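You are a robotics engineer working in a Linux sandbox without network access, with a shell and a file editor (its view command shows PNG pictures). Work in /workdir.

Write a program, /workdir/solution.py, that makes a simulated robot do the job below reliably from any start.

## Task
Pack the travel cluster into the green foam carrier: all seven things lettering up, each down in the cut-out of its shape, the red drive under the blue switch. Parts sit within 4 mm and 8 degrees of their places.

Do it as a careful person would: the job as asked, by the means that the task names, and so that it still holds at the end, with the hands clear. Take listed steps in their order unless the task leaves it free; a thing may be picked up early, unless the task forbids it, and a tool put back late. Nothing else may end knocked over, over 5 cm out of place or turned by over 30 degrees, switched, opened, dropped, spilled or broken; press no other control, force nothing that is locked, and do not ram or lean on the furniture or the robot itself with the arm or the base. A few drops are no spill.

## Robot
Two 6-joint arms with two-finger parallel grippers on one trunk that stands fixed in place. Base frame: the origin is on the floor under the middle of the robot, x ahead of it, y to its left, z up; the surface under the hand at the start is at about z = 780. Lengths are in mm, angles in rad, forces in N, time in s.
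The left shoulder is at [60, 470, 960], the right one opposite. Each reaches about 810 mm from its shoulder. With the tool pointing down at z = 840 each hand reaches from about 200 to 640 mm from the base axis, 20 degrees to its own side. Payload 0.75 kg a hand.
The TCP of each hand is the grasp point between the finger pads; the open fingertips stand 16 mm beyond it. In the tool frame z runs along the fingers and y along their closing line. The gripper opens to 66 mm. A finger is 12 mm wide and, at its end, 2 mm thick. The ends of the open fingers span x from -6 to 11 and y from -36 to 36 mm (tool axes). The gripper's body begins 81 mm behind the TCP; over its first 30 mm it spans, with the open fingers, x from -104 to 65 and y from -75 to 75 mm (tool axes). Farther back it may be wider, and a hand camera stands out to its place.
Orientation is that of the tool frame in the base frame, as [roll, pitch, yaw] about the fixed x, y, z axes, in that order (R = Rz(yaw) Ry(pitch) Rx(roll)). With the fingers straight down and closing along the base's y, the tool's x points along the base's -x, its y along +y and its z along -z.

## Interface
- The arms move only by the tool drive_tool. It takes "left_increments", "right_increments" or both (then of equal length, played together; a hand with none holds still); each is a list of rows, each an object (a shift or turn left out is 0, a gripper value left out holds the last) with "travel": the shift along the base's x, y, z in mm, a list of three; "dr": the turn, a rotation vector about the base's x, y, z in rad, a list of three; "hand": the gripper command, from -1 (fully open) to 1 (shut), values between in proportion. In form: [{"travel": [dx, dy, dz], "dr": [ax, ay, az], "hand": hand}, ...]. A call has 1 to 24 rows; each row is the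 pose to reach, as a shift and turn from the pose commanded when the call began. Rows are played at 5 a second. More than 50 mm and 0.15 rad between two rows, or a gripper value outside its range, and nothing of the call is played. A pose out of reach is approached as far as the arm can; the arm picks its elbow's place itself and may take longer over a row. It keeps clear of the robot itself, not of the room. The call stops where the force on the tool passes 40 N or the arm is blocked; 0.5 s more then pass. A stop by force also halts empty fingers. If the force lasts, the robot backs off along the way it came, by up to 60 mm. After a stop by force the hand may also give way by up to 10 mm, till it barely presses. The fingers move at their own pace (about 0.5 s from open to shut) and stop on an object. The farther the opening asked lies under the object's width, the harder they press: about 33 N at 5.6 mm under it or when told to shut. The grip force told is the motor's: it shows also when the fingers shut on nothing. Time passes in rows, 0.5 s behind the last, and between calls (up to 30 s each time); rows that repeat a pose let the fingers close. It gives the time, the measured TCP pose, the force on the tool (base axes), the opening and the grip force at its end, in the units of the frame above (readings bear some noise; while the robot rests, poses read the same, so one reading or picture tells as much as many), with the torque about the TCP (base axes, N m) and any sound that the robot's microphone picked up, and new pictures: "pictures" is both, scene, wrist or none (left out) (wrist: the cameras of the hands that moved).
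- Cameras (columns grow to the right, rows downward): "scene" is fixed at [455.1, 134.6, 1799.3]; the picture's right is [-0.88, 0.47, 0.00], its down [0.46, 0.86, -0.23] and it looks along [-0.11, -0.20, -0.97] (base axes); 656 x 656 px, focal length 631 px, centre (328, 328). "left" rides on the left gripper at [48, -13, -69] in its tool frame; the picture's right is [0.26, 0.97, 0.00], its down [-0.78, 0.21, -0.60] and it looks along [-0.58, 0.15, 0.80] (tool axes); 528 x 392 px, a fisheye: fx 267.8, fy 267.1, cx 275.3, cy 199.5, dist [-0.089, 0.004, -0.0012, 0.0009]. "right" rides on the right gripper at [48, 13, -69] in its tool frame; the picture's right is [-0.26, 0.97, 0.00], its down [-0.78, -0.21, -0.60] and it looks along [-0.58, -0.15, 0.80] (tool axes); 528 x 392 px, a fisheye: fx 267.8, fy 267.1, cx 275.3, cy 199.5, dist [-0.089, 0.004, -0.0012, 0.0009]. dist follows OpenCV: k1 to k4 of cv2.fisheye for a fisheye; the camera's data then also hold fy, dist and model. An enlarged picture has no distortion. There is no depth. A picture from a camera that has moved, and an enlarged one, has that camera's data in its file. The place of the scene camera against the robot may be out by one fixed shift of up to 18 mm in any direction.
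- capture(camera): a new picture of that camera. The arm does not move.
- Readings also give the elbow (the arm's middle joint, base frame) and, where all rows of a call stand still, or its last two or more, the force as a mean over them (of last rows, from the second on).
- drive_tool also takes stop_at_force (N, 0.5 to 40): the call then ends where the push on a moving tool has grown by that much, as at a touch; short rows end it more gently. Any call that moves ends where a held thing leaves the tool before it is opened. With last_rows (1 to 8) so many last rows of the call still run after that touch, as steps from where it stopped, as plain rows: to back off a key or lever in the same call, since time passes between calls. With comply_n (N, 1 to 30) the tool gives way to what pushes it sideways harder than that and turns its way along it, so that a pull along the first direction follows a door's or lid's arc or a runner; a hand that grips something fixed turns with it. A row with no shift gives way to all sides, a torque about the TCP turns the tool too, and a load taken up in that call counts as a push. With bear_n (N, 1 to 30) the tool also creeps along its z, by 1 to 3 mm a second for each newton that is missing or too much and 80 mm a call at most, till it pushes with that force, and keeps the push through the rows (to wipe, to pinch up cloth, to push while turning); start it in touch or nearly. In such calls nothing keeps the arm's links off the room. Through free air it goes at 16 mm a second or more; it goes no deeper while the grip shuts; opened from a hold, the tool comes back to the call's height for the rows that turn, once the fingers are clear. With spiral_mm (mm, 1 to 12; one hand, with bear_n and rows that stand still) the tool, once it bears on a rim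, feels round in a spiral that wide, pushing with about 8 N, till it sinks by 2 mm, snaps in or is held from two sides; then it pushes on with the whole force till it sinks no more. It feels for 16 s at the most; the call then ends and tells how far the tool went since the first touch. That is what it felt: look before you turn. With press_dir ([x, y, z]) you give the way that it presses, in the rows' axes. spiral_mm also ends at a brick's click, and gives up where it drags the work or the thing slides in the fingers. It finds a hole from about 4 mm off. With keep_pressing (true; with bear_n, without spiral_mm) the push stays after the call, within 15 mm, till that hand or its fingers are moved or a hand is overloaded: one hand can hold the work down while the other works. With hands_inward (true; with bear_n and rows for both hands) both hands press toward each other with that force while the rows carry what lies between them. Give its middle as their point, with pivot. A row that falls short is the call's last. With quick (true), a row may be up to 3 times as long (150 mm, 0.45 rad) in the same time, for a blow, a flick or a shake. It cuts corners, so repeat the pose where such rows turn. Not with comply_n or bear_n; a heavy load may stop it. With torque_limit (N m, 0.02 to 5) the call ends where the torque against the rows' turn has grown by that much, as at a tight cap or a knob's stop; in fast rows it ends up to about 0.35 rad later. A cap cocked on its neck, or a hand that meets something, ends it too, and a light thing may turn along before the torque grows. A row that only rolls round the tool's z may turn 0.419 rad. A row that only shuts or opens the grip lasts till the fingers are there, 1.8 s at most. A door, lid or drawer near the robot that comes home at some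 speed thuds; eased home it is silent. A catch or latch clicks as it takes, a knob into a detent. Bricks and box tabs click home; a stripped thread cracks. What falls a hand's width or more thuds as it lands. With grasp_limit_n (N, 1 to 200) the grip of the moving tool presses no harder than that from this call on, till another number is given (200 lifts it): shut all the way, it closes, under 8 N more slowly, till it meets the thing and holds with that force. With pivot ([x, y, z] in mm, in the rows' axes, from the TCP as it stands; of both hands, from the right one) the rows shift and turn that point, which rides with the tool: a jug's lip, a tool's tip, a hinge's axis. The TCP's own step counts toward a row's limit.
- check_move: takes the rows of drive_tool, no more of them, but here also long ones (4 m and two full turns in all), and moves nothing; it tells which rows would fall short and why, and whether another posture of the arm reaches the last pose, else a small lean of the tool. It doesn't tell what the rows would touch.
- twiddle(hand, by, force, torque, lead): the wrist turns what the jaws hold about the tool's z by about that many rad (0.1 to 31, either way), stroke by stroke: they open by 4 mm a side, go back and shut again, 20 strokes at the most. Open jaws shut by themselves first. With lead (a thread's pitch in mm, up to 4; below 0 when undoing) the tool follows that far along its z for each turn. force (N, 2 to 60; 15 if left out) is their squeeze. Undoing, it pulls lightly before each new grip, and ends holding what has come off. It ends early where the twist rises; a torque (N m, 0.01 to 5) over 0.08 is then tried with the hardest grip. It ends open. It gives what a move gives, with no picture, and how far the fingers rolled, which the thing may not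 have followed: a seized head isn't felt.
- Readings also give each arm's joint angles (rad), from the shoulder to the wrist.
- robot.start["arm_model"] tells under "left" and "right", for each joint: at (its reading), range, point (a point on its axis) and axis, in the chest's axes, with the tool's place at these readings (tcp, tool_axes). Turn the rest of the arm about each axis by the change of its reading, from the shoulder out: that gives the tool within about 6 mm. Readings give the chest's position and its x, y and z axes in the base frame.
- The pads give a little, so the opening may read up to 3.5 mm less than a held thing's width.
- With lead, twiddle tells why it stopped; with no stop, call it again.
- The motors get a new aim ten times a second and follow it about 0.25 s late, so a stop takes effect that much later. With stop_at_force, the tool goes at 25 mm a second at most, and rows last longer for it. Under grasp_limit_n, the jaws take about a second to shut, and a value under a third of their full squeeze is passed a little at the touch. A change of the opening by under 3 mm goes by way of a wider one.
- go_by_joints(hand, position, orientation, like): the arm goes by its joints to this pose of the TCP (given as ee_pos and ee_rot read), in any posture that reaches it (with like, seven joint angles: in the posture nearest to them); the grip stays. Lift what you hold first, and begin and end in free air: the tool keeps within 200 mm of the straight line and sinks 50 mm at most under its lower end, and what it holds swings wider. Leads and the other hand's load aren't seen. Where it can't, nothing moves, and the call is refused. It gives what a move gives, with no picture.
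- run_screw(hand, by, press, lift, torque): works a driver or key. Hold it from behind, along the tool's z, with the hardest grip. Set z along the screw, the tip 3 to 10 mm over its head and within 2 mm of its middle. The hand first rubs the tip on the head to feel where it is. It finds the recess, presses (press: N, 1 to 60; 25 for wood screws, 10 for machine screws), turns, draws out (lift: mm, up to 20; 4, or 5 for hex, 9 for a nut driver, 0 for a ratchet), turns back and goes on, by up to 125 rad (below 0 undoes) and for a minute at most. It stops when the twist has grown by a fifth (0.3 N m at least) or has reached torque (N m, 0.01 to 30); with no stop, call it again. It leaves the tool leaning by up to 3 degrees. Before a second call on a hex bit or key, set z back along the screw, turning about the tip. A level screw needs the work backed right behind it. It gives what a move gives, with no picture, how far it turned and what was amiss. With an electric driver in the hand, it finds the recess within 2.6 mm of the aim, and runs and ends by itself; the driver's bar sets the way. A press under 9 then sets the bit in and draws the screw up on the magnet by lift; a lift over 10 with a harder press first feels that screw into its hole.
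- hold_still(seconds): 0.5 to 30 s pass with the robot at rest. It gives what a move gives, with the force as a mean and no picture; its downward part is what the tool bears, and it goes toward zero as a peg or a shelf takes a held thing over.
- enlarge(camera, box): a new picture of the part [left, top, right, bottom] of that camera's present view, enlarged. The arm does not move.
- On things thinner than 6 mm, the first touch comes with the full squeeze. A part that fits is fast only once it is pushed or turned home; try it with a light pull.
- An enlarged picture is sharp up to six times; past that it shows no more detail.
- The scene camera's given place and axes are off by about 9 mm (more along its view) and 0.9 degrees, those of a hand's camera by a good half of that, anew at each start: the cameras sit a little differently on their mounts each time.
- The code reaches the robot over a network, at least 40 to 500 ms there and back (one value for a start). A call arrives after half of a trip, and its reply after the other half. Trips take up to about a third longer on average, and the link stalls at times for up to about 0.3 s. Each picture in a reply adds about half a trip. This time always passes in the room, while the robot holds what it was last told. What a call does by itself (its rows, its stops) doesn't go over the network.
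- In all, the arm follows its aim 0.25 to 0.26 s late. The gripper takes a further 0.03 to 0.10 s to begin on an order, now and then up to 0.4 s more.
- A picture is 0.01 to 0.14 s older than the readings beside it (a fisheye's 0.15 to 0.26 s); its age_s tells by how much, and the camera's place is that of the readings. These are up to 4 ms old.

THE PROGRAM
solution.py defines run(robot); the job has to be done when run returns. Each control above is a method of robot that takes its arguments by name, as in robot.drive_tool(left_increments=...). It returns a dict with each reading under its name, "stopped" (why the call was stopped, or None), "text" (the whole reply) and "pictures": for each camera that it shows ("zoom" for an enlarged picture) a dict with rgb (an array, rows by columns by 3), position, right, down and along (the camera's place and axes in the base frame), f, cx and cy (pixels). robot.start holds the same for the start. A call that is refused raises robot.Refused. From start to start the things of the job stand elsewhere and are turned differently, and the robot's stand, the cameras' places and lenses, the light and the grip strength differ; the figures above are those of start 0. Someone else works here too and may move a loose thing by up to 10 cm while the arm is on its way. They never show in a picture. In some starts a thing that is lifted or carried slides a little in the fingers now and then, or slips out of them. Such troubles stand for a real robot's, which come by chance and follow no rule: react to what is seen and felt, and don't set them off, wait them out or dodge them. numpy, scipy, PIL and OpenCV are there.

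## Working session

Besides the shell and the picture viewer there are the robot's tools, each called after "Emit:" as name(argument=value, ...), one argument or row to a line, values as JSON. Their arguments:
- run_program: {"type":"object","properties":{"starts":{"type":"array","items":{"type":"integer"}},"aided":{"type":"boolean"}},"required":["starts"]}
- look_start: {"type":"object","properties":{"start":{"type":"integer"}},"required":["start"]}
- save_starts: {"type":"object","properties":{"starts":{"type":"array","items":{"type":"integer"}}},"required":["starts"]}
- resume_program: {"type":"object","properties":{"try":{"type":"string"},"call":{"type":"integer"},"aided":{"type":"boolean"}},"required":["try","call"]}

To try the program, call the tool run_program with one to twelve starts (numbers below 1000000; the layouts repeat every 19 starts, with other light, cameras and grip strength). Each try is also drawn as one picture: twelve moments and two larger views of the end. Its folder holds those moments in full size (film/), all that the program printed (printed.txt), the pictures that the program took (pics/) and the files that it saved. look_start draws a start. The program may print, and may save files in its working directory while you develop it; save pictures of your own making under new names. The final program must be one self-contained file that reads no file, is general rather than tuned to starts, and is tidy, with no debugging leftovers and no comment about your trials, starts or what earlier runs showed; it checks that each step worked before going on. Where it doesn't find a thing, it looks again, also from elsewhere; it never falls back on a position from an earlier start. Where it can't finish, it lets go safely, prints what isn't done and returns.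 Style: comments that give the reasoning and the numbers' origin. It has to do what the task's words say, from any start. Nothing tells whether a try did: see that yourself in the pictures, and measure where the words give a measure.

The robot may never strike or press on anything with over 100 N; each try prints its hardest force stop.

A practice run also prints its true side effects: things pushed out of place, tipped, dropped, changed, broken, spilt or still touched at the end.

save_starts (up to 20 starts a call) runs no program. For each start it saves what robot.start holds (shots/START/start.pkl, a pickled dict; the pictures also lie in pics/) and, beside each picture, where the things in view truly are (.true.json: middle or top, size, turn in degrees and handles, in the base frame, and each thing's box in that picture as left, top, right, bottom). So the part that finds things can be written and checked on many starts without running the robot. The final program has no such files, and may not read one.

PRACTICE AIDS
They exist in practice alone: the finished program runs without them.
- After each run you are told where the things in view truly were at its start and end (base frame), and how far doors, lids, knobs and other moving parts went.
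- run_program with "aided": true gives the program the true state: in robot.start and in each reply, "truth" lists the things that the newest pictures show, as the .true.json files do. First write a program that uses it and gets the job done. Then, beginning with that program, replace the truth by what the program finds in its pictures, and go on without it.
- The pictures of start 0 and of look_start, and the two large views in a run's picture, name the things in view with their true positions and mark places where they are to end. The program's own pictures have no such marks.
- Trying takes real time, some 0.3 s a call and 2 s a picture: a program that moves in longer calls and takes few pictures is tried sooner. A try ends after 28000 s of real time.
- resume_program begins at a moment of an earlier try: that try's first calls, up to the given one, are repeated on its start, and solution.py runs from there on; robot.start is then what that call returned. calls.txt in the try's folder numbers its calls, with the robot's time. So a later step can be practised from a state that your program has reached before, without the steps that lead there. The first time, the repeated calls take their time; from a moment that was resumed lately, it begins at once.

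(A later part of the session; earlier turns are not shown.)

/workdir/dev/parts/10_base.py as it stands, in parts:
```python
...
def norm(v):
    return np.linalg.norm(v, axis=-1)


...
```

```bash
cd /workdir; cat dev/vis0.py; cat dev/lib0.py; cat dev/t_servo.py
```

```text
import numpy as np, cv2, pickle
from scipy.spatial.transform import Rotation as Rot
from scipy.optimize import least_squares
def pose(R,p):
    T=np.eye(4); T[:3,:3]=R; T[:3,3]=p; return T
def inv(T): return pose(T[:3,:3].T,-T[:3,:3].T@T[:3,3])
def ap(T,P): return np.asarray(P)@T[:3,:3].T+T[:3,3]
def tw(x): return pose(Rot.from_rotvec(x[3:6]).as_matrix(),x[:3])
def flat(x,y,z,yaw): return pose(Rot.from_euler('z',yaw).as_matrix(),[x,y,z])
class View:
    def __init__(s,p):
        s.rgb=p['rgb']; s.p=p
        s.T=pose(Rot.from_matrix(np.stack([p['right'],p['down'],p['along']],1)).as_matrix(),p['position'])
        s.f=np.array([p['f'],p.get('fy',p['f'])]); s.c=np.array([p['cx'],p['cy']]); s.k=p.get('dist')
        s.img=s.rgb.astype('f4')
    def proj(s,P):
        if s.k is None: return P[...,:2]/np.maximum(P[...,2:],1e-3)*s.f+s.c
        r=np.hypot(P[...,0],P[...,1])+1e-9; t=np.arctan2(r,P[...,2]); t2=t*t; k=s.k
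        d=t*(1+t2*(k[0]+t2*(k[1]+t2*(k[2]+t2*k[3]))))
        return P[...,:2]*(d/r)[...,None]*s.f+s.c
    def samp(s,uv,img=None):
        return cv2.remap(s.img if img is None else img,uv[...,0].astype('f4'),uv[...,1].astype('f4'),cv2.INTER_LINEAR,borderMode=cv2.BORDER_CONSTANT,borderValue=0)
def poly_pts(V,z,step,closed=True,margin=1.5):
    P=[];N=[]
    V=np.array(V,float)
    for a,b in zip(V,np.roll(V,-1,0)) if closed else zip(V[:-1],V[1:]):
        L=np.linalg.norm(b-a); t=(b-a)/L
        n=step(len(P)) if callable(step) else max(1,int(round(L/step)))
        for u in np.linspace(0,1,2*n+1)[1::2]:
            P.append([*(a+(b-a)*u),z]); N.append([t[1],-t[0],0])
    return np.array(P),np.array(N)
def rect(cx,cy,w,h): return [(cx-w/2,cy-h/2),(cx+w/2,cy-h/2),(cx+w/2,cy+h/2),(cx-w/2,cy+h/2)]
def carrier_pts(step=4):
    P=[];N=[];K=[]
    def add(V,sg,k):
        p,m=poly_pts(V,0,step); P.append(p);N.append(m*sg);K.extend([k]*len(p))
    add(rect(0,0,334,154),-1,0)
    add(rect(-131,0,40.4,82.4),1,1);add(rect(-71,0,40.4,82.4),1,2)
    add(rect(20,-50,99.4,26.4),1,3);add(rect(120,-37,46.4,46.4),1,4)
    a,b,c,e=48.2,29.2,14,38; u,v,t=20,24,20
    add([(u-a,v-b),(t-c,v-b),(t-c,v-e),(t+c,v-e),(t+c,v-b),(u+a,v-b),(u+a,v+b),(t+c,v+b),(t+c,v+e),(t-c,v+e),(t-c,v+b),(u-a,v+b)],1,5)
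    an=np.linspace(0,2*np.pi,40,endpoint=False); n=np.stack([np.cos(an),np.sin(an),0*an],1)
    P.append(n*26.2+[120,34,0]);N.append(n);K.extend([6]*40)
    return np.vstack(P),np.vstack(N),np.array(K)
def fit_carrier(v,Tc,Ls=(25,15,8,4,3,2),dbg=None):
    P,N,K=carrier_pts()
    for L in Ls:
        uv=v.proj(ap(Tc,P)); t=v.proj(ap(Tc,P+np.cross(N,[0,0,1])*.1))-uv; t/=np.linalg.norm(t,axis=1)[:,None]
        n=np.stack([-t[:,1],t[:,0]],1); n*=np.sign(((v.proj(ap(Tc,P+N*.1))-uv)*n).sum(1))[:,None]
        s=np.arange(-L-3,L+3.01,.5)
        c=sum(v.samp(uv[:,None]+n[:,None]*s[None,:,None]+t[:,None]*k) for k in(-1,0,1))/3
        g=c[...,1]
        dg=(g[:,8:-4]-g[:,4:-8]); ss=s[6:-6]
        f=c[:,12:]; foam=(f[...,1]>0.93*f[...,0])&(f[...,1]>1.15*f[...,2])&(f[...,1]>70)
        dg=dg*foam; j=(np.minimum(dg,25)+dg*.05-abs(ss)*8/L).argmax(1); I=np.arange(len(j))
        w=np.maximum(dg-0.5*dg[I,j][:,None],0)*(abs(ss[None]-ss[j][:,None])<2.6); off=(w*ss).sum(1)/(w.sum(1)+1e-9)
        ok=(dg[I,j]>6)&(uv>5).all(1)&(uv<np.array(v.rgb.shape[1::-1])-5).all(1)
        q=uv+n*off[:,None]
        r=least_squares(lambda y:((v.proj(ap(Tc@tw(y),P[ok]))-q[ok])*n[ok]).sum(1),np.zeros(6),loss='cauchy',f_scale=max(.25,L/6),x_scale=[1,1,1,.01,.01,.01])
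        Tc=Tc@tw(r.x)
    if dbg is not None:
        im=cv2.resize(v.rgb,None,fx=2,fy=2,interpolation=cv2.INTER_CUBIC)
        for p,e in zip(q[ok],r.fun): cv2.circle(im,(int(p[0]*2+1),int(p[1]*2+1)),1,(255,0,0) if e>.5 else (0,0,255) if e<-.5 else (255,255,255),-1)
        dbg.append(im)
    return Tc,(abs(r.fun)<.7).sum(),np.median(abs(r.fun)),[round(float(np.median(r.fun[K[ok]==k])),2) if (K[ok]==k).sum()>5 else None for k in range(7)]
def lin(rgb): return ((rgb.astype('f4')/255+0.055)/1.055)**2.4
def ee(r,h): return pose(Rot.from_euler('xyz',r[h+'_ee_rot']).as_matrix(),r[h+'_ee_pos'])
import numpy as np, pickle
from scipy.spatial.transform import Rotation as Rot
def down(yaw,pitch=0):
    return Rot.from_euler('z',yaw)*Rot.from_euler('y',-pitch)*Rot.from_euler('xyz',[np.pi,0,np.pi])
class R0:
    def __init__(s,robot):
        s.r=robot; st=robot.start; s.log=[]; s.last=st
        s.cmd={h:[np.array(st[h+'_ee_pos'],float),Rot.from_euler('xyz',st[h+'_ee_rot'])] for h in('left','right')}
    def rec(s,r,tag,h=None):
        r=dict(r); r['tag']=tag
        if h: r['cmd']=(s.cmd[h][0].copy(),s.cmd[h][1].as_matrix())
        s.log.append(r)
        if 'left_ee_pos' in r: s.last=r
        return r
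    def show(s,h,r,tag=''):
        p,R=s.cmd[h]
        print(tag,h,p.round(1),'err',(np.array(r[h+'_ee_pos'])-p).round(1),np.degrees((Rot.from_euler('xyz',r[h+'_ee_rot'])*R.inv()).as_rotvec()).round(2),'F',r[h+'_wrist_force'],'g',r[h+'_grip_width'],r[h+'_grip_force'],'t',r['time_s'],r['stopped'] or '')
    def move(s,h,p,R=None,pic='none',step=30,hold=0,hand=None,tag='',**k):
        p0,R0=s.cmd[h]; R=R0 if R is None else R
        d=np.array(p)-p0; w=(R*R0.inv()).as_rotvec()
        n=int(max(1,np.ceil(np.linalg.norm(d)/step),np.ceil(np.linalg.norm(w)/0.13)))
        n=min(n,24-hold)
        rows=[{'travel':list(d*min(i,n)/n),'dr':list(w*min(i,n)/n)} for i in range(1,n+1+hold)]
        if hand is not None:
            for x in rows: x['hand']=hand
        r=s.r.drive_tool(**{h+'_increments':rows},pictures=pic,**k)
        s.cmd[h]=[np.array(p,float),R]
        s.show(h,r,tag)
        return s.rec(r,tag,h)
    def by(s,h,d,**k): return s.move(h,s.cmd[h][0]+d,**k)
    def zoom(s,cam,box,tag=''): return s.rec(s.r.enlarge(camera=cam,box=[int(x) for x in box]),tag)
    def cap(s,cam,tag=''): return s.rec(s.r.capture(camera=cam),tag)
    def save(s): pickle.dump(s.log,open('log.pkl','wb'))
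    def truth(s,name,i=0): return [t for t in s.r.start['truth'] if name in t['name']][i]
class View:
    def __init__(s,p,m=None): s.pose=pose(Rotation.from_matrix(np.stack([p['right'],p['down'],p['along']],1)).as_matrix(),p['position'])
def down(x,y,z,yaw,pitch=0): return pose(turn([0,0,yaw])@turn([0,-pitch,0])@np.diag([-1.,1,-1]),[x,y,z])
def run(robot):
    np.set_printoptions(precision=2,suppress=True,linewidth=200)
    a=Arm(robot,'left'); rng=np.random.default_rng(0)
    tol=np.array([.4,.4,1.0,.8*DEG,.8*DEG,.35*DEG]); pt=np.array([0,0,26.]); U=np.array([1,1,1,57.3,57.3,57.3])
    for p in [(350,250,850,.3,0),(450,100,850,-1,0),(480,70,850,-2,0),(580,110,850,-.6,.4)]:
        T=down(*p); a.go(raised(T,25)); print('go',a.miss(raised(T,25),pt)*U); a.go(T); print('go',a.miss(T,pt)*U)
        for k in range(5):
            n=0
            while not a.settle(T,pt,tol,0) and n<20:
                a.nudge(T,pt,tol); n+=1
                if k==0 or n==1 and k>2: print('    ',a.miss(T,pt)*U)
            print(k,'nudges',n,a.miss(T,pt)*U)
            T=shifted(T,np.r_[rng.normal(0,1,2),0]) if k<2 else raised(T,-3)
        a.go(raised(T,30))
```

View /workdir/start0/pics/000_scene.png

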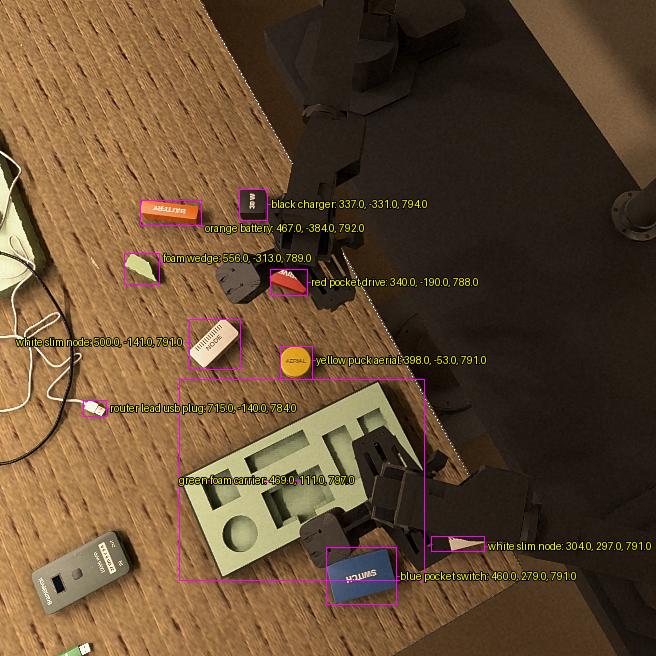

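```bash
cd /workdir; ls shots/0 shots/0/pics; cat shots/0/pics/000_scene.true.json | head -c 2500; echo; python3 - <<'E'
import json,glob,numpy as np
for s in range(19):
    T={}
    for f in glob.glob(f'shots/{s}/pics/*.true.json')+glob.glob(f'shots/{s}/*.true.json'):
        if 'scene' in f: d=json.load(open(f))
    L=d if isinstance(d,list) else d['things']
    print(s,' | '.join(f"{t['name'].split()[0][:3]}{t['name'].split()[-1][:2]} {t['centre'][0]:.0f},{t['centre'][1]:.0f},{t.get('yaw',0):.0f}" for t in L if t['centre'][0]<700 and 'centre' in t))
E
```

```text
shots/0:
pics
start.pkl

shots/0/pics:
000_left.json
000_left.png
000_left.true.json
000_right.json
000_right.png
000_right.true.json
000_scene.json
000_scene.png
000_scene.true.json
{"time_s": 0.0, "things": [{"name": "green foam carrier", "centre": [469.0, 111.0, 797.0], "size": [342.0, 162.0, 34.0], "yaw": -2.0, "tilt": 0, "foot_top_z": [780.0, 814.0], "box": [179, 379, 424, 580]}, {"name": "red pocket drive", "centre": [340.0, -190.0, 788.0], "size": [72.0, 44.0, 16.0], "yaw": -48.0, "tilt": 0, "foot_top_z": [780.0, 796.0], "box": [270, 269, 307, 295]}, {"name": "blue pocket switch", "centre": [460.0, 279.0, 791.0], "size": [94.0, 56.0, 23.0], "yaw": -14.0, "tilt": 0, "foot_top_z": [780.0, 803.0], "box": [326, 547, 396, 604]}, {"name": "white slim node", "centre": [304.0, 297.0, 791.0], "size": [80.0, 38.0, 22.0], "yaw": 165.0, "tilt": 0, "foot_top_z": [780.0, 802.0], "box": [431, 536, 484, 551]}, {"name": "white slim node", "centre": [500.0, -141.0, 791.0], "size": [80.0, 38.0, 22.0], "yaw": -161.0, "tilt": 0, "foot_top_z": [780.0, 802.0], "box": [189, 319, 240, 369]}, {"name": "orange battery", "centre": [467.0, -384.0, 792.0], "size": [97.0, 24.0, 24.0], "yaw": -35.0, "tilt": 0, "foot_top_z": [780.0,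 804.0], "box": [140, 200, 201, 225]}, {"name": "black charger", "centre": [337.0, -331.0, 794.0], "size": [44.0, 44.0, 28.0], "yaw": -118.0, "tilt": 0, "foot_top_z": [780.0, 808.0], "box": [239, 189, 267, 220]}, {"name": "yellow puck aerial", "centre": [398.0, -53.0, 791.0], "size": [50.0, 50.0, 23.0], "yaw": 153.0, "tilt": 0, "foot_top_z": [780.0, 803.0], "box": [280, 346, 312, 379]}, {"name": "foam wedge", "centre": [556.0, -313.0, 789.0], "size": [66.0, 37.0, 18.0], "yaw": -90.0, "tilt": 0, "foot_top_z": [780.0, 798.0], "box": [124, 253, 159, 284]}, {"name": "router lead usb plug", "centre": [715.0, -140.0, 784.0], "size": [16.0, 8.0, 36.0], "yaw": 37.0, "tilt": 90, "foot_top_z": [780.0, 788.0], "box": [83, 400, 106, 416]}]}
0 greca 469,111,-2 | reddr 340,-190,-48 | blusw 460,279,-14 | whino 304,297,165 | whino 500,-141,-161 | oraba 467,-384,-35 | blach 337,-331,-118 | yelae 398,-53,153 | foawe 556,-313,-90
1 greca 474,112,10 | reddr 453,-266,117 | blusw 556,319,-101 | whino 336,320,17 | whino 407,-62,-102 | oraba 300,-65,45 | blach 471,-415,-59 | yelae 533,-108,3 | foawe 556,-313,-90
2 greca 457,110,1 | reddr 354,-248,-90 | blusw 481,328,15 | whino 336,308,-56 | whino 320,-131,159 | oraba 432,-341,-20 | blach 457,-49,25 | yelae 579,-130,-20 | foawe 556,-313,-90
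3 greca 415,-45,-90 | reddr 290,-171,81 | blusw 500,222,2 | whino 329,229,90 | whino 530,-295,-1 | oraba 357,-500,-160 | blach 582,-116,119 | yelae 373,-371,141 | foawe 556,-413,-90
4 greca 579,94,67 | reddr 361,-218,-56 | blusw 473,386,-27 | whino 344,289,-8 | whino 580,-171,77 | oraba 473,-276,137 | blach 461,-383,1 | yelae 371,21,86 | foawe 606,-263,-90 | thisl 670,-315,-90
5 greca 489,34,166 | reddr 434,-290,-174 | blusw 483,348,-75 | whino 421,228,-142 | whino 330,-172,-80 | oraba 262,-135,76 | blach 328,-260,-98 | yelae 403,-376,68 | foawe 556,-263,-90
6 greca 440,234,-179 | reddr 308,65,-118 | blusw 443,395,-131 | whino 294,404,122 | whino 350,-45,108 | oraba 466,69,25 | blach 447,-223,35 | yelae 313,-362,43 | foawe 556,-263,-90
7 greca 527,67,-34 | reddr 389,-188,67 | blusw 512,312,106 | whino 377,308,105 | whino 554,-194,-20 | oraba 438,-402,-55 | blach 348,-362,41 | yelae 305,-187,161 | foawe 556,-313,-90
8 greca 469,60,164 | reddr 404,-173,-70 | blusw 457,276,94 | whino 348,305,-176 | whino 295,-118,149 | oraba 351,-373,-172 | blach 479,-176,11 | yelae 531,-263,80
9 greca 510,17,-2 | reddr 520,-163,-17 | blusw 437,181,143 | whino 314,230,-149 | whino 413,-173,-50 | oraba 482,-405,125 | blach 308,-190,118 | yelae 435,-283,-24 | foawe 556,-413,-90
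10 greca 376,142,-89 | reddr 327,-323,-176 | blusw 464,400,130 | whino 295,397,-159 | whino 534,-39,55 | oraba 449,-174,-160 | blach 453,-333,-163 | yelae 335,-151,143 | foawe 556,-213,-90
11 greca 542,-63,7 | reddr 327,-336,-54 | blusw 347,127,18 | whino 540,121,-152 | whino 511,-459,-114 | oraba 513,-336,135 | blach 359,-234,-131 | yelae 359,-448,137 | foawe 606,-363,-90 | thisl 670,-415,-90
12 greca 600,121,-179 | reddr 414,-35,-61 | blusw 527,273,171 | whino 436,283,91 | whino 445,-154,-22 | oraba 431,-383,68 | blach 502,-69,97 | yelae 615,-81,40
13 greca 415,55,-90 | reddr 354,-271,109 | blusw 382,300,34 | whino 280,279,-73 | whino 623,62,90 | oraba 554,-189,65 | blach 449,-315,-148 | yelae 376,-409,-14 | foawe 556,-313,-90
14 greca 562,0,123 | reddr 334,-266,98 | blusw 570,268,7 | whino 439,251,-165 | whino 518,-447,-16 | oraba 416,-273,72 | blach 346,-359,83 | yelae 422,-379,159
15 greca 443,-27,-85 | reddr 302,-321,114 | blusw 336,220,-132 | whino 284,89,-96 | whino 480,-509,85 | oraba 473,-288,70 | blach 368,-432,49 | yelae 293,-53,161 | foawe 556,-413,-90
16 greca 520,30,31 | reddr 283,-223,-131 | blusw 525,275,-53 | whino 267,105,-92 | whino 339,-379,21 | oraba 371,-216,74 | blach 592,-198,135 | yelae 454,-410,-40 | foawe 556,-363,-90
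17 greca 572,125,3 | reddr 378,-22,-180 | blusw 560,397,-106 | whino 452,397,25 | whino 621,-96,116 | oraba 460,-149,-127 | blach 555,-315,120 | yelae 429,-241,7 | foawe 606,-213,-90
18 greca 441,-62,-2 | reddr 314,-248,-42 | blusw 444,232,74 | whino 448,114,-42 | whino 524,-313,-55 | oraba 354,-387,-155 | blach 601,-310,-86 | yelae 460,-520,-94 | foawe 556,-413,-90
```

```bash
cd /workdir; python3 - <<'E'
import pickle,cv2,numpy as np
for run in ['007_start3','004_start1','005_start1']:
    L=pickle.load(open(f'runs/{run}/log.pkl','rb'))
    print(run,[(i,r['tag'],list(r.get('pictures',{}).keys()),r.get('left_grip_width'),r.get('right_grip_width')) for i,r in enumerate(L) if r.get('pictures')])
L=pickle.load(open(f'runs/007_start3/log.pkl','rb'))
ims=[p['rgb'] for r in L for k,p in r.get('pictures',{}).items() if k in('left','right')]
ims=ims[:9]
while len(ims)<9: ims.append(ims[0]*0)
cv2.imwrite('/tmp/a.png',np.vstack([np.hstack(ims[i:i+3]) for i in (0,3,6)])[...,::-1])
E
```

```text
007_start3 [(78, 'fleft', ['left'], 66.0, 66.0), (79, 'fleft', ['zoom'], None, None), (80, 'fleft', ['left'], 50.0, 66.0), (81, 'fleft', ['zoom'], None, None), (82, 'fleft', ['left'], 33.0, 66.0), (83, 'fleft', ['zoom'], None, None), (84, 'fleft', ['left'], 17.0, 66.0), (85, 'fleft', ['zoom'], None, None), (165, 'fright', ['right'], 66.0, 66.0), (166, 'fright', ['zoom'], None, None), (167, 'fright', ['right'], 66.0, 50.0), (168, 'fright', ['zoom'], None, None), (169, 'fright', ['right'], 66.0, 33.0), (170, 'fright', ['zoom'], None, None), (171, 'fright', ['right'], 66.0, 17.0), (172, 'fright', ['zoom'], None, None)]
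004_start1 [(1, 'switch', ['left'], 66.0, 66.0), (2, 'switch', ['zoom'], None, None), (5, 'node', ['left'], 66.0, 66.0), (6, 'node', ['zoom'], None, None), (10, 'drive', ['right'], 66.0, 66.0), (11, 'drive', ['zoom'], None, None), (14, 'battery', ['right'], 66.0, 66.0), (15, 'battery', ['zoom'], None, None), (18, 'charger', ['right'], 66.0, 66.0), (19, 'charger', ['zoom'], None, None), (22, 'aerial', ['right'], 66.0, 66.0), (23, 'aerial', ['zoom'], None, None), (27, 'c', ['left'], 66.0, 66.0), (28, 'c', ['left'], None, None), (29, 'c', ['left'], 66.0, 66.0), (30, 'c', ['left'], 66.0, 66.0), (31, 'c', ['left'], 66.0, 66.0), (32, 'c', ['left'], 66.0, 66.0), (33, 'c', ['left'], 66.0, 66.0), (34, 'c', ['left'], 66.0, 66.0), (35, 'c', ['left'], 66.0, 66.0), (36, 'c', ['left'], 66.0, 66.0), (37, 'c', ['left'], 66.0, 66.0), (38, 'c', ['left'], 66.0, 66.0), (39, 'c', ['left'], 66.0, 66.0), (40, 'c', ['left'], 66.0, 66.0), (41, 'c', ['left'], 66.0, 66.0), (42, 'c', ['left'], 66.0, 66.0), (43, 'c', ['left'], 66.0, 66.0), (44, 'c', ['left'], 66.0, 66.0), (45, 'c', ['left'], 66.0, 66.0), (46, 'c', ['left'], 66.0, 66.0), (47, 'c', ['left'], 66.0, 66.0), (48, 'c', ['left'], 66.0, 66.0)]
005_start1 [(1, 'c', ['left'], 66.0, 66.0), (2, 'c', ['zoom'], None, None), (3, 'c', ['left'], 66.0, 66.0), (4, 'c', ['zoom'], None, None), (5, 'c', ['left'], 66.0, 66.0), (6, 'c', ['zoom'], None, None), (7, 'c', ['left'], 66.0, 66.0), (8, 'c', ['zoom'], None, None), (9, 'c', ['left'], 66.0, 66.0), (10, 'c', ['zoom'], None, None), (11, 'c', ['left'], 66.0, 66.0), (12, 'c', ['zoom'], None, None), (14, 'g', ['left'], 40.0, 66.0), (15, 'g', ['left'], 40.0, 66.0), (16, 'g', ['left'], 20.2, 66.0), (21, '', ['scene'], None, None), (22, 'g', ['left'], 39.6, 66.0)]
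```

View /tmp/a.png

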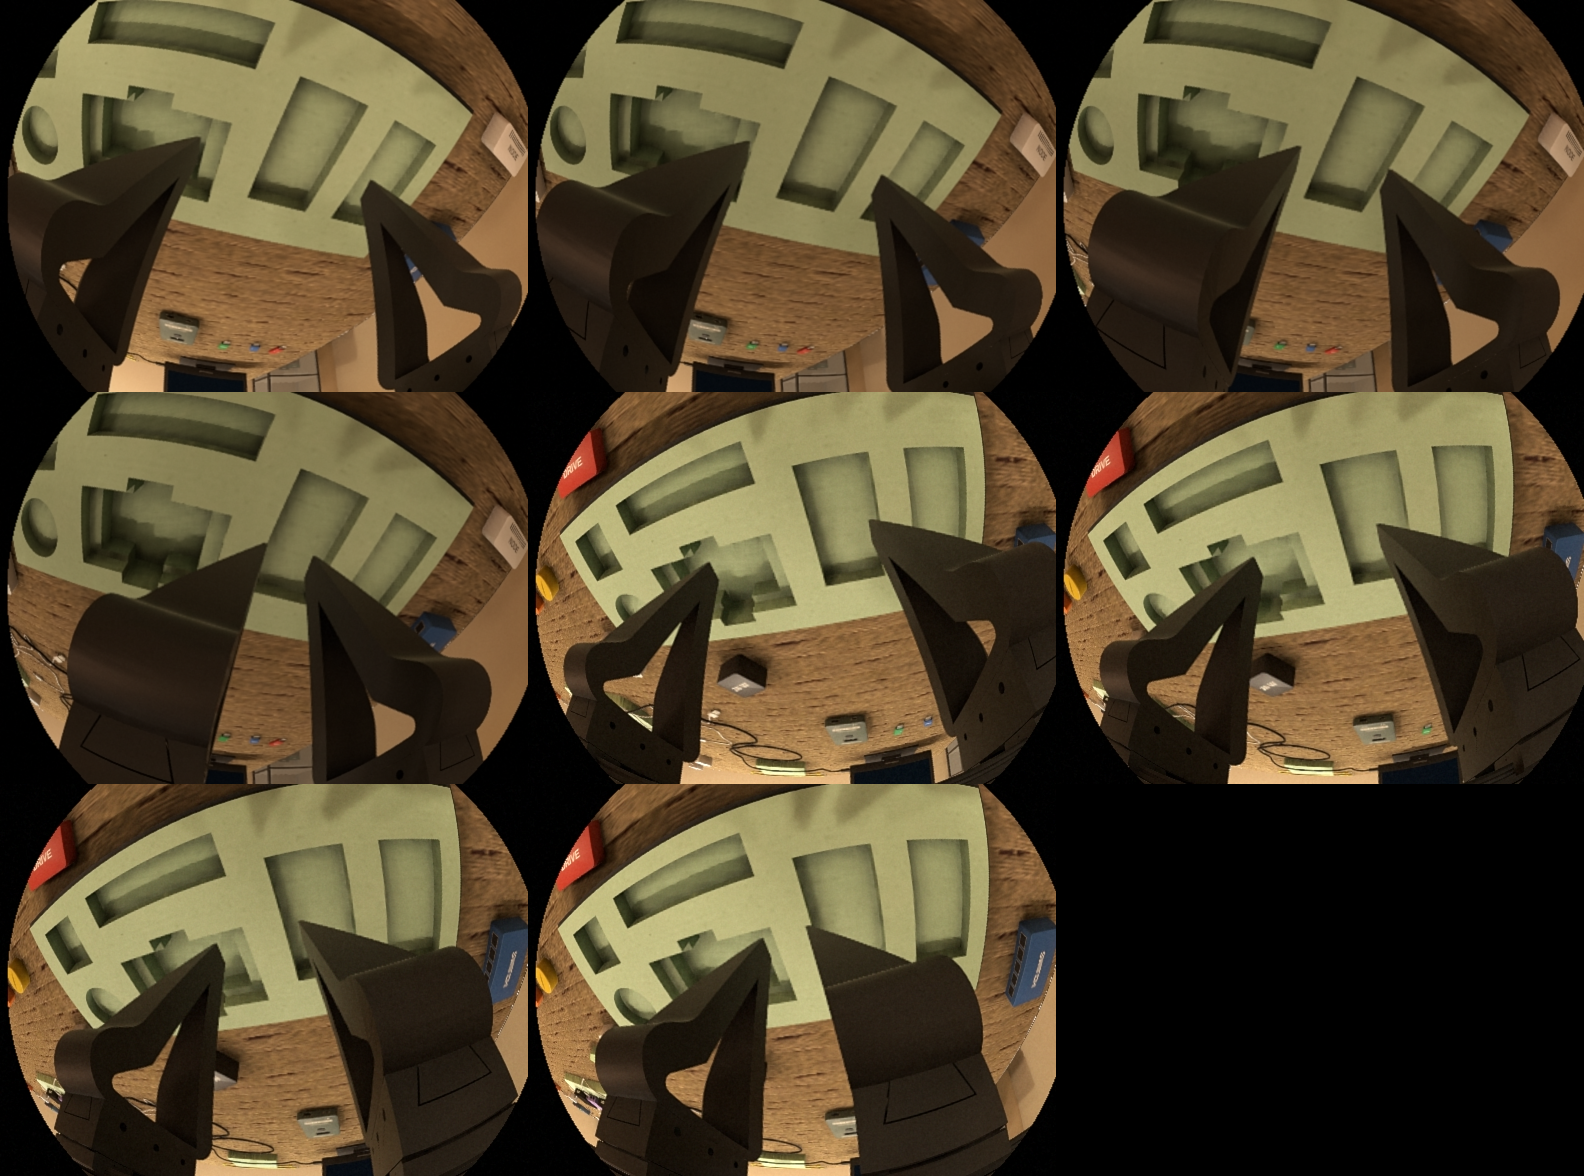

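```bash
cd /workdir; cat > dev/reach1.py <<'E'
import json,numpy as np
P={'n1':(-131,0,90),'n2':(-71,0,90),'sw':(20,24,0),'ba':(20,-50,0),'pu':(120,34,None),'ch':(120,-37,'sq')}
SH=np.array([[60,470,960],[60,-470,960.]])
def need(x,y,yaws,z=830,lim=586):
    out=[]
    for s in SH:
        best=99
        for th in range(0,46):
            t=np.radians(th)
            w=np.stack([x-200*np.sin(t)*np.cos(yaws),y-200*np.sin(t)*np.sin(yaws),z+200*np.cos(t)+0*yaws],1)-s
            if np.linalg.norm(w,axis=1).min()<lim: best=th;break
        out.append(best)
    return out
def yaws(k,yaw):
    if k is None: return np.radians(np.arange(0,360,10.))
    if k=='sq': return yaw+np.radians([0,90,180,270])
    return yaw+np.radians([k,k+180])
def pockets(c):
    x,y,a=c
    return {n:need(x+u*np.cos(a)-v*np.sin(a),y+u*np.sin(a)+v*np.cos(a),yaws(k,a)) for n,(u,v,k) in P.items()}
def load(s): return json.load(open(f'shots/{s}/pics/000_scene.true.json'))['things']
if __name__=='__main__':
  for s in range(19):
    L=load(s); c=L[0]; c=(c['centre'][0],c['centre'][1],np.radians(c['yaw']))
    print(s,'pockets',pockets(c))
    print('    things',{t['name'].split()[-1][:2]+str(i):need(*t['centre'][:2],yaws(None if 'puck' in t['name'] else 'sq' if 'charger' in t['name'] else 0,np.radians(t['yaw'])),z=800) for i,t in enumerate(L[1:8])})
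    for lim in(20,30,35):
        best=None
        G=[(np.hypot(dx,dy)+abs(da)*1.6,dx,dy,da) for dx in range(-200,21,10) for dy in range(-150,151,10) for da in range(-40,41,10)]
        for cost,dx,dy,da in sorted(G):
            x,y,a=c[0]+dx,c[1]+dy,c[2]+np.radians(da); ok=True
            for n,(u,v,k) in P.items():
                px,py=x+u*np.cos(a)-v*np.sin(a),y+u*np.sin(a)+v*np.cos(a); Y=yaws(k,a)
                t=np.radians(np.linspace(0,lim,5))[:,None]
                w=np.stack([px-200*np.sin(t)*np.cos(Y),py-200*np.sin(t)*np.sin(Y),830+200*np.cos(t)+0*Y],-1)
                if min(np.linalg.norm(w-s_,axis=-1).min() for s_ in SH)>586: ok=False;break
            if ok: best=(dx,dy,da);break
        print('    tilt',lim,'move',best,end='')
    print()
E
python3 dev/reach1.py
```

```text
0 pockets {'n1': [0, 21], 'n2': [0, 32], 'sw': [0, 99], 'ba': [4, 99], 'pu': [13, 99], 'ch': [30, 99]}
    things {'dr0': [45, 0], 'sw1': [0, 99], 'no2': [0, 99], 'no3': [99, 0], 'ba4': [99, 0], 'ch5': [99, 0], 'ae6': [11, 0]}
    tilt 20 move (-20, 20, 0)    tilt 30 move (0, 0, 0)    tilt 35 move (0, 0, 0)
1 pockets {'n1': [0, 17], 'n2': [0, 35], 'sw': [0, 99], 'ba': [9, 99], 'pu': [8, 99], 'ch': [33, 99]}
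    things {'dr0': [99, 0], 'sw1': [0, 99], 'no2': [0, 99], 'no3': [22, 0], 'ba4': [2, 0], 'ch5': [99, 0], 'ae6': [99, 4]}
    tilt 20 move (-10, 0, 10)    tilt 30 move (-10, 0, 0)    tilt 35 move (0, 0, 0)
2 pockets {'n1': [0, 18], 'n2': [0, 29], 'sw': [0, 99], 'ba': [2, 99], 'pu': [8, 99], 'ch': [27, 99]}
    things {'dr0': [99, 0], 'sw1': [0, 99], 'no2': [0, 99], 'no3': [32, 0], 'ba4': [99, 0], 'ch5': [21, 0], 'ae6': [99, 11]}
    tilt 20 move (-20, 10, 0)    tilt 30 move (0, 0, 0)    tilt 35 move (0, 0, 0)
3 pockets {'n1': [0, 99], 'n2': [0, 15], 'sw': [27, 0], 'ba': [12, 0], 'pu': [99, 0], 'ch': [99, 0]}
    things {'dr0': [34, 0], 'sw1': [0, 99], 'no2': [0, 99], 'no3': [99, 0], 'ba4': [99, 0], 'ch5': [99, 14], 'ae6': [99, 0]}
    tilt 20 move (0, 0, 0)    tilt 30 move (0, 0, 0)    tilt 35 move (0, 0, 0)
4 pockets {'n1': [33, 99], 'n2': [25, 99], 'sw': [99, 99], 'ba': [99, 99], 'pu': [3, 99], 'ch': [24, 99]}
    things {'dr0': [99, 0], 'sw1': [0, 99], 'no2': [0, 99], 'no3': [99, 7], 'ba4': [99, 0], 'ch5': [99, 0], 'ae6': [0, 0]}
    tilt 20 move (-80, 50, 0)    tilt 30 move (-50, 10, 20)    tilt 35 move (-40, 10, 20)
5 pockets {'n1': [99, 99], 'n2': [99, 43], 'sw': [10, 43], 'ba': [0, 99], 'pu': [0, 2], 'ch': [0, 22]}
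    things {'dr0': [99, 0], 'sw1': [0, 99], 'no2': [0, 99], 'no3': [35, 0], 'ba4': [19, 0], 'ch5': [99, 0], 'ae6': [99, 0]}
    tilt 20 move (0, 0, -40)    tilt 30 move (-10, -10, -20)    tilt 35 move (0, 0, -20)
6 pockets {'n1': [0, 99], 'n2': [0, 99], 'sw': [0, 99], 'ba': [0, 99], 'pu': [0, 42], 'ch': [0, 99]}
    things {'dr0': [0, 2], 'sw1': [0, 99], 'no2': [0, 99], 'no3': [2, 0], 'ba4': [0, 31], 'ch5': [99, 0], 'ae6': [99, 0]}
    tilt 20 move (0, 0, 0)    tilt 30 move (0, 0, 0)    tilt 35 move (0, 0, 0)
7 pockets {'n1': [0, 38], 'n2': [0, 38], 'sw': [16, 99], 'ba': [19, 99], 'pu': [99, 99], 'ch': [99, 38]}
    things {'dr0': [99, 0], 'sw1': [0, 99], 'no2': [0, 99], 'no3': [99, 0], 'ba4': [99, 0], 'ch5': [99, 0], 'ae6': [36, 0]}
    tilt 20 move (-90, 20, 0)    tilt 30 move (-50, 20, 0)    tilt 35 move (-30, 20, 0)
8 pockets {'n1': [99, 99], 'n2': [99, 41], 'sw': [0, 99], 'ba': [0, 99], 'pu': [0, 6], 'ch': [0, 27]}
    things {'dr0': [99, 0], 'sw1': [0, 99], 'no2': [0, 99], 'no3': [18, 0], 'ba4': [99, 0], 'ch5': [99, 0], 'ae6': [99, 0]}
    tilt 20 move (-10, -10, -30)    tilt 30 move (-10, 0, -20)    tilt 35 move (0, 0, -20)
9 pockets {'n1': [0, 2], 'n2': [3, 14], 'sw': [22, 99], 'ba': [99, 25], 'pu': [39, 99], 'ch': [99, 99]}
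    things {'dr0': [99, 0], 'sw1': [0, 99], 'no2': [0, 99], 'no3': [99, 0], 'ba4': [99, 0], 'ch5': [37, 0], 'ae6': [99, 0]}
    tilt 20 move (-110, -20, 0)    tilt 30 move (-60, 0, -10)    tilt 35 move (-50, -30, 0)
10 pockets {'n1': [0, 99], 'n2': [0, 99], 'sw': [0, 37], 'ba': [0, 22], 'pu': [0, 7], 'ch': [0, 0]}
    things {'dr0': [99, 0], 'sw1': [0, 99], 'no2': [0, 99], 'no3': [99, 17], 'ba4': [99, 0], 'ch5': [99, 0], 'ae6': [28, 0]}
    tilt 20 move (0, 0, 0)    tilt 30 move (0, 0, 0)    tilt 35 move (0, 0, 0)
11 pockets {'n1': [23, 0], 'n2': [35, 0], 'sw': [99, 29], 'ba': [99, 14], 'pu': [99, 99], 'ch': [99, 99]}
    things {'dr0': [99, 0], 'sw1': [0, 37], 'no2': [6, 99], 'no3': [99, 0], 'ba4': [99, 0], 'ch5': [99, 0], 'ae6': [99, 0]}
    tilt 20 move (-80, -60, 0)    tilt 30 move (-50, -50, 0)    tilt 35 move (-50, -20, 0)
12 pockets {'n1': [99, 99], 'n2': [99, 99], 'sw': [22, 99], 'ba': [6, 99], 'pu': [0, 34], 'ch': [0, 99]}
    things {'dr0': [10, 0], 'sw1': [0, 99], 'no2': [0, 99], 'no3': [99, 0], 'ba4': [99, 0], 'ch5': [44, 5], 'ae6': [99, 28]}
    tilt 20 move (-70, 30, 30)    tilt 30 move (-50, 10, 30)    tilt 35 move (-40, 10, 30)
13 pockets {'n1': [0, 99], 'n2': [0, 99], 'sw': [0, 19], 'ba': [0, 3], 'pu': [24, 0], 'ch': [14, 0]}
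    things {'dr0': [99, 0], 'sw1': [0, 99], 'no2': [0, 99], 'no3': [99, 99], 'ba4': [99, 0], 'ch5': [99, 0], 'ae6': [99, 0]}
    tilt 20 move (0, 0, 0)    tilt 30 move (0, 0, 0)    tilt 35 move (0, 0, 0)
14 pockets {'n1': [99, 28], 'n2': [99, 29], 'sw': [24, 99], 'ba': [32, 99], 'pu': [0, 31], 'ch': [1, 99]}
    things {'dr0': [99, 0], 'sw1': [0, 99], 'no2': [0, 99], 'no3': [99, 0], 'ba4': [99, 0], 'ch5': [99, 0], 'ae6': [99, 0]}
    tilt 20 move (-50, 0, 0)    tilt 30 move (-10, 0, 0)    tilt 35 move (0, 0, 0)
15 pockets {'n1': [0, 99], 'n2': [0, 26], 'sw': [27, 4], 'ba': [13, 0], 'pu': [99, 0], 'ch': [99, 0]}
    things {'dr0': [99, 0], 'sw1': [0, 99], 'no2': [0, 6], 'no3': [99, 0], 'ba4': [99, 0], 'ch5': [99, 0], 'ae6': [0, 0]}
    tilt 20 move (0, 0, 0)    tilt 30 move (0, 0, 0)    tilt 35 move (0, 0, 0)
16 pockets {'n1': [10, 0], 'n2': [12, 37], 'sw': [99, 40], 'ba': [99, 32], 'pu': [19, 99], 'ch': [45, 99]}
    things {'dr0': [99, 0], 'sw1': [0, 99], 'no2': [0, 8], 'no3': [99, 0], 'ba4': [99, 0], 'ch5': [99, 4], 'ae6': [99, 0]}
    tilt 20 move (-80, 10, 0)    tilt 30 move (-40, 10, 0)    tilt 35 move (-10, 0, 10)
17 pockets {'n1': [0, 99], 'n2': [0, 99], 'sw': [14, 99], 'ba': [33, 99], 'pu': [36, 99], 'ch': [99, 99]}
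    things {'dr0': [1, 0], 'sw1': [0, 99], 'no2': [0, 99], 'no3': [99, 99], 'ba4': [99, 0], 'ch5': [99, 0], 'ae6': [99, 0]}
    tilt 20 move (-80, 60, 0)    tilt 30 move (-60, 40, 0)    tilt 35 move (-60, 20, 0)
18 pockets {'n1': [1, 0], 'n2': [11, 0], 'sw': [33, 4], 'ba': [99, 0], 'pu': [39, 25], 'ch': [99, 15]}
    things {'dr0': [99, 0], 'sw1': [0, 99], 'no2': [0, 99], 'no3': [99, 0], 'ba4': [99, 0], 'ch5': [99, 0], 'ae6': [99, 0]}
    tilt 20 move (-20, 0, 0)    tilt 30 move (0, 0, 0)    tilt 35 move (0, 0, 0)
```

```bash
cd /workdir; python3 - <<'E'
import pickle,cv2,numpy as np
L=pickle.load(open(f'runs/004_start1/log.pkl','rb'))
ims=[p['rgb'] for r in L[:24] for k,p in r.get('pictures',{}).items() if k in('left','right')]
cv2.imwrite('/tmp/a.png',np.vstack([np.hstack(ims[i:i+3]) for i in (0,3)])[...,::-1])
print({k:(v if k!='rgb' else v.shape) for k,v in L[1]['pictures']['left'].items()})
print({k:(v if k!='rgb' else v.shape) for k,v in L[2]['pictures']['zoom'].items()})
print(L[1].keys()); print(L[1]['text'])
E
```

```text
{'position': array([556.1, 270.4, 904.9]), 'right': array([-0.9979, -0.0646, -0.008 ]), 'down': array([-0.0562,  0.7925,  0.6073]), 'along': array([-0.0329,  0.6064, -0.7945]), 'f': 267.8, 'cx': 275.3, 'cy': 199.5, 'fy': 267.1, 'dist': array([-0.089 ,  0.004 , -0.0012,  0.0009]), 'model': 'fisheye', 'age_s': 0.255, 'rgb': (392, 528, 3)}
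{'position': array([556.1, 270.4, 904.9]), 'right': array([-0.9979, -0.0646, -0.0079]), 'down': array([-0.0562,  0.7925,  0.6073]), 'along': array([-0.0329,  0.6064, -0.7945]), 'f': 379.7, 'cx': 264.6, 'cy': 360.2, 'age_s': 0.252, 'rgb': (528, 528, 3)}
dict_keys(['stopped', 'text', 'time_s', 'left_ee_pos', 'left_ee_rot', 'left_wrist_force', 'left_mean force', 'left_torque', 'left_grip_width', 'left_grip_force', 'left_joint angles', 'left_elbow', 'right_ee_pos', 'right_ee_rot', 'right_wrist_force', 'right_mean force', 'right_torque', 'right_grip_width', 'right_grip_force', 'right_joint angles', 'right_elbow', "left joints allow a turn about the tool's z of", 'chest position', 'chest axes', 'truth', 'pictures', 'tag', 'cmd'])
time_s: 4.8
left_ee_pos: [553.9, 319.8, 836.4]
left_ee_rot: [-3.14, 0.014, -1.765]
left_wrist_force: [2.5, -0.5, 4.9]
left_mean force: [1.61, -0.45, 4.21]
left_torque: [0.14, 0.32, -0.03]
left_grip_width: 66.0
left_grip_force: 0.0
left_joint angles: [0.3, 0.7, 0.0, 1.264, -0.014, 1.176, 1.682]
left_elbow: [288.0, 399.0, 1150.9]
right_ee_pos: [320.3, -149.0, 1044.8]
right_ee_rot: [-3.128, -0.009, -3.138]
right_wrist_force: [-0.4, -0.1, 0.0]
right_mean force: [-0.33, -0.3, 0.13]
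right_torque: [0.05, 0.08, -0.05]
right_grip_width: 66.0
right_grip_force: 0.0
right_joint angles: [0.89, 0.194, 0.0, 1.37, -0.002, 1.593, 0.887]
right_elbow: [132.9, -380.0, 1243.0]
left joints allow a turn about the tool's z of: [4.712, -1.222]
chest position: [0.1, -0.0, 960.0]
chest axes: [[1.0, 0.0, 0.0], [0.0, 1.0, 0.0], [0.0, 0.0, 1.0]]
```

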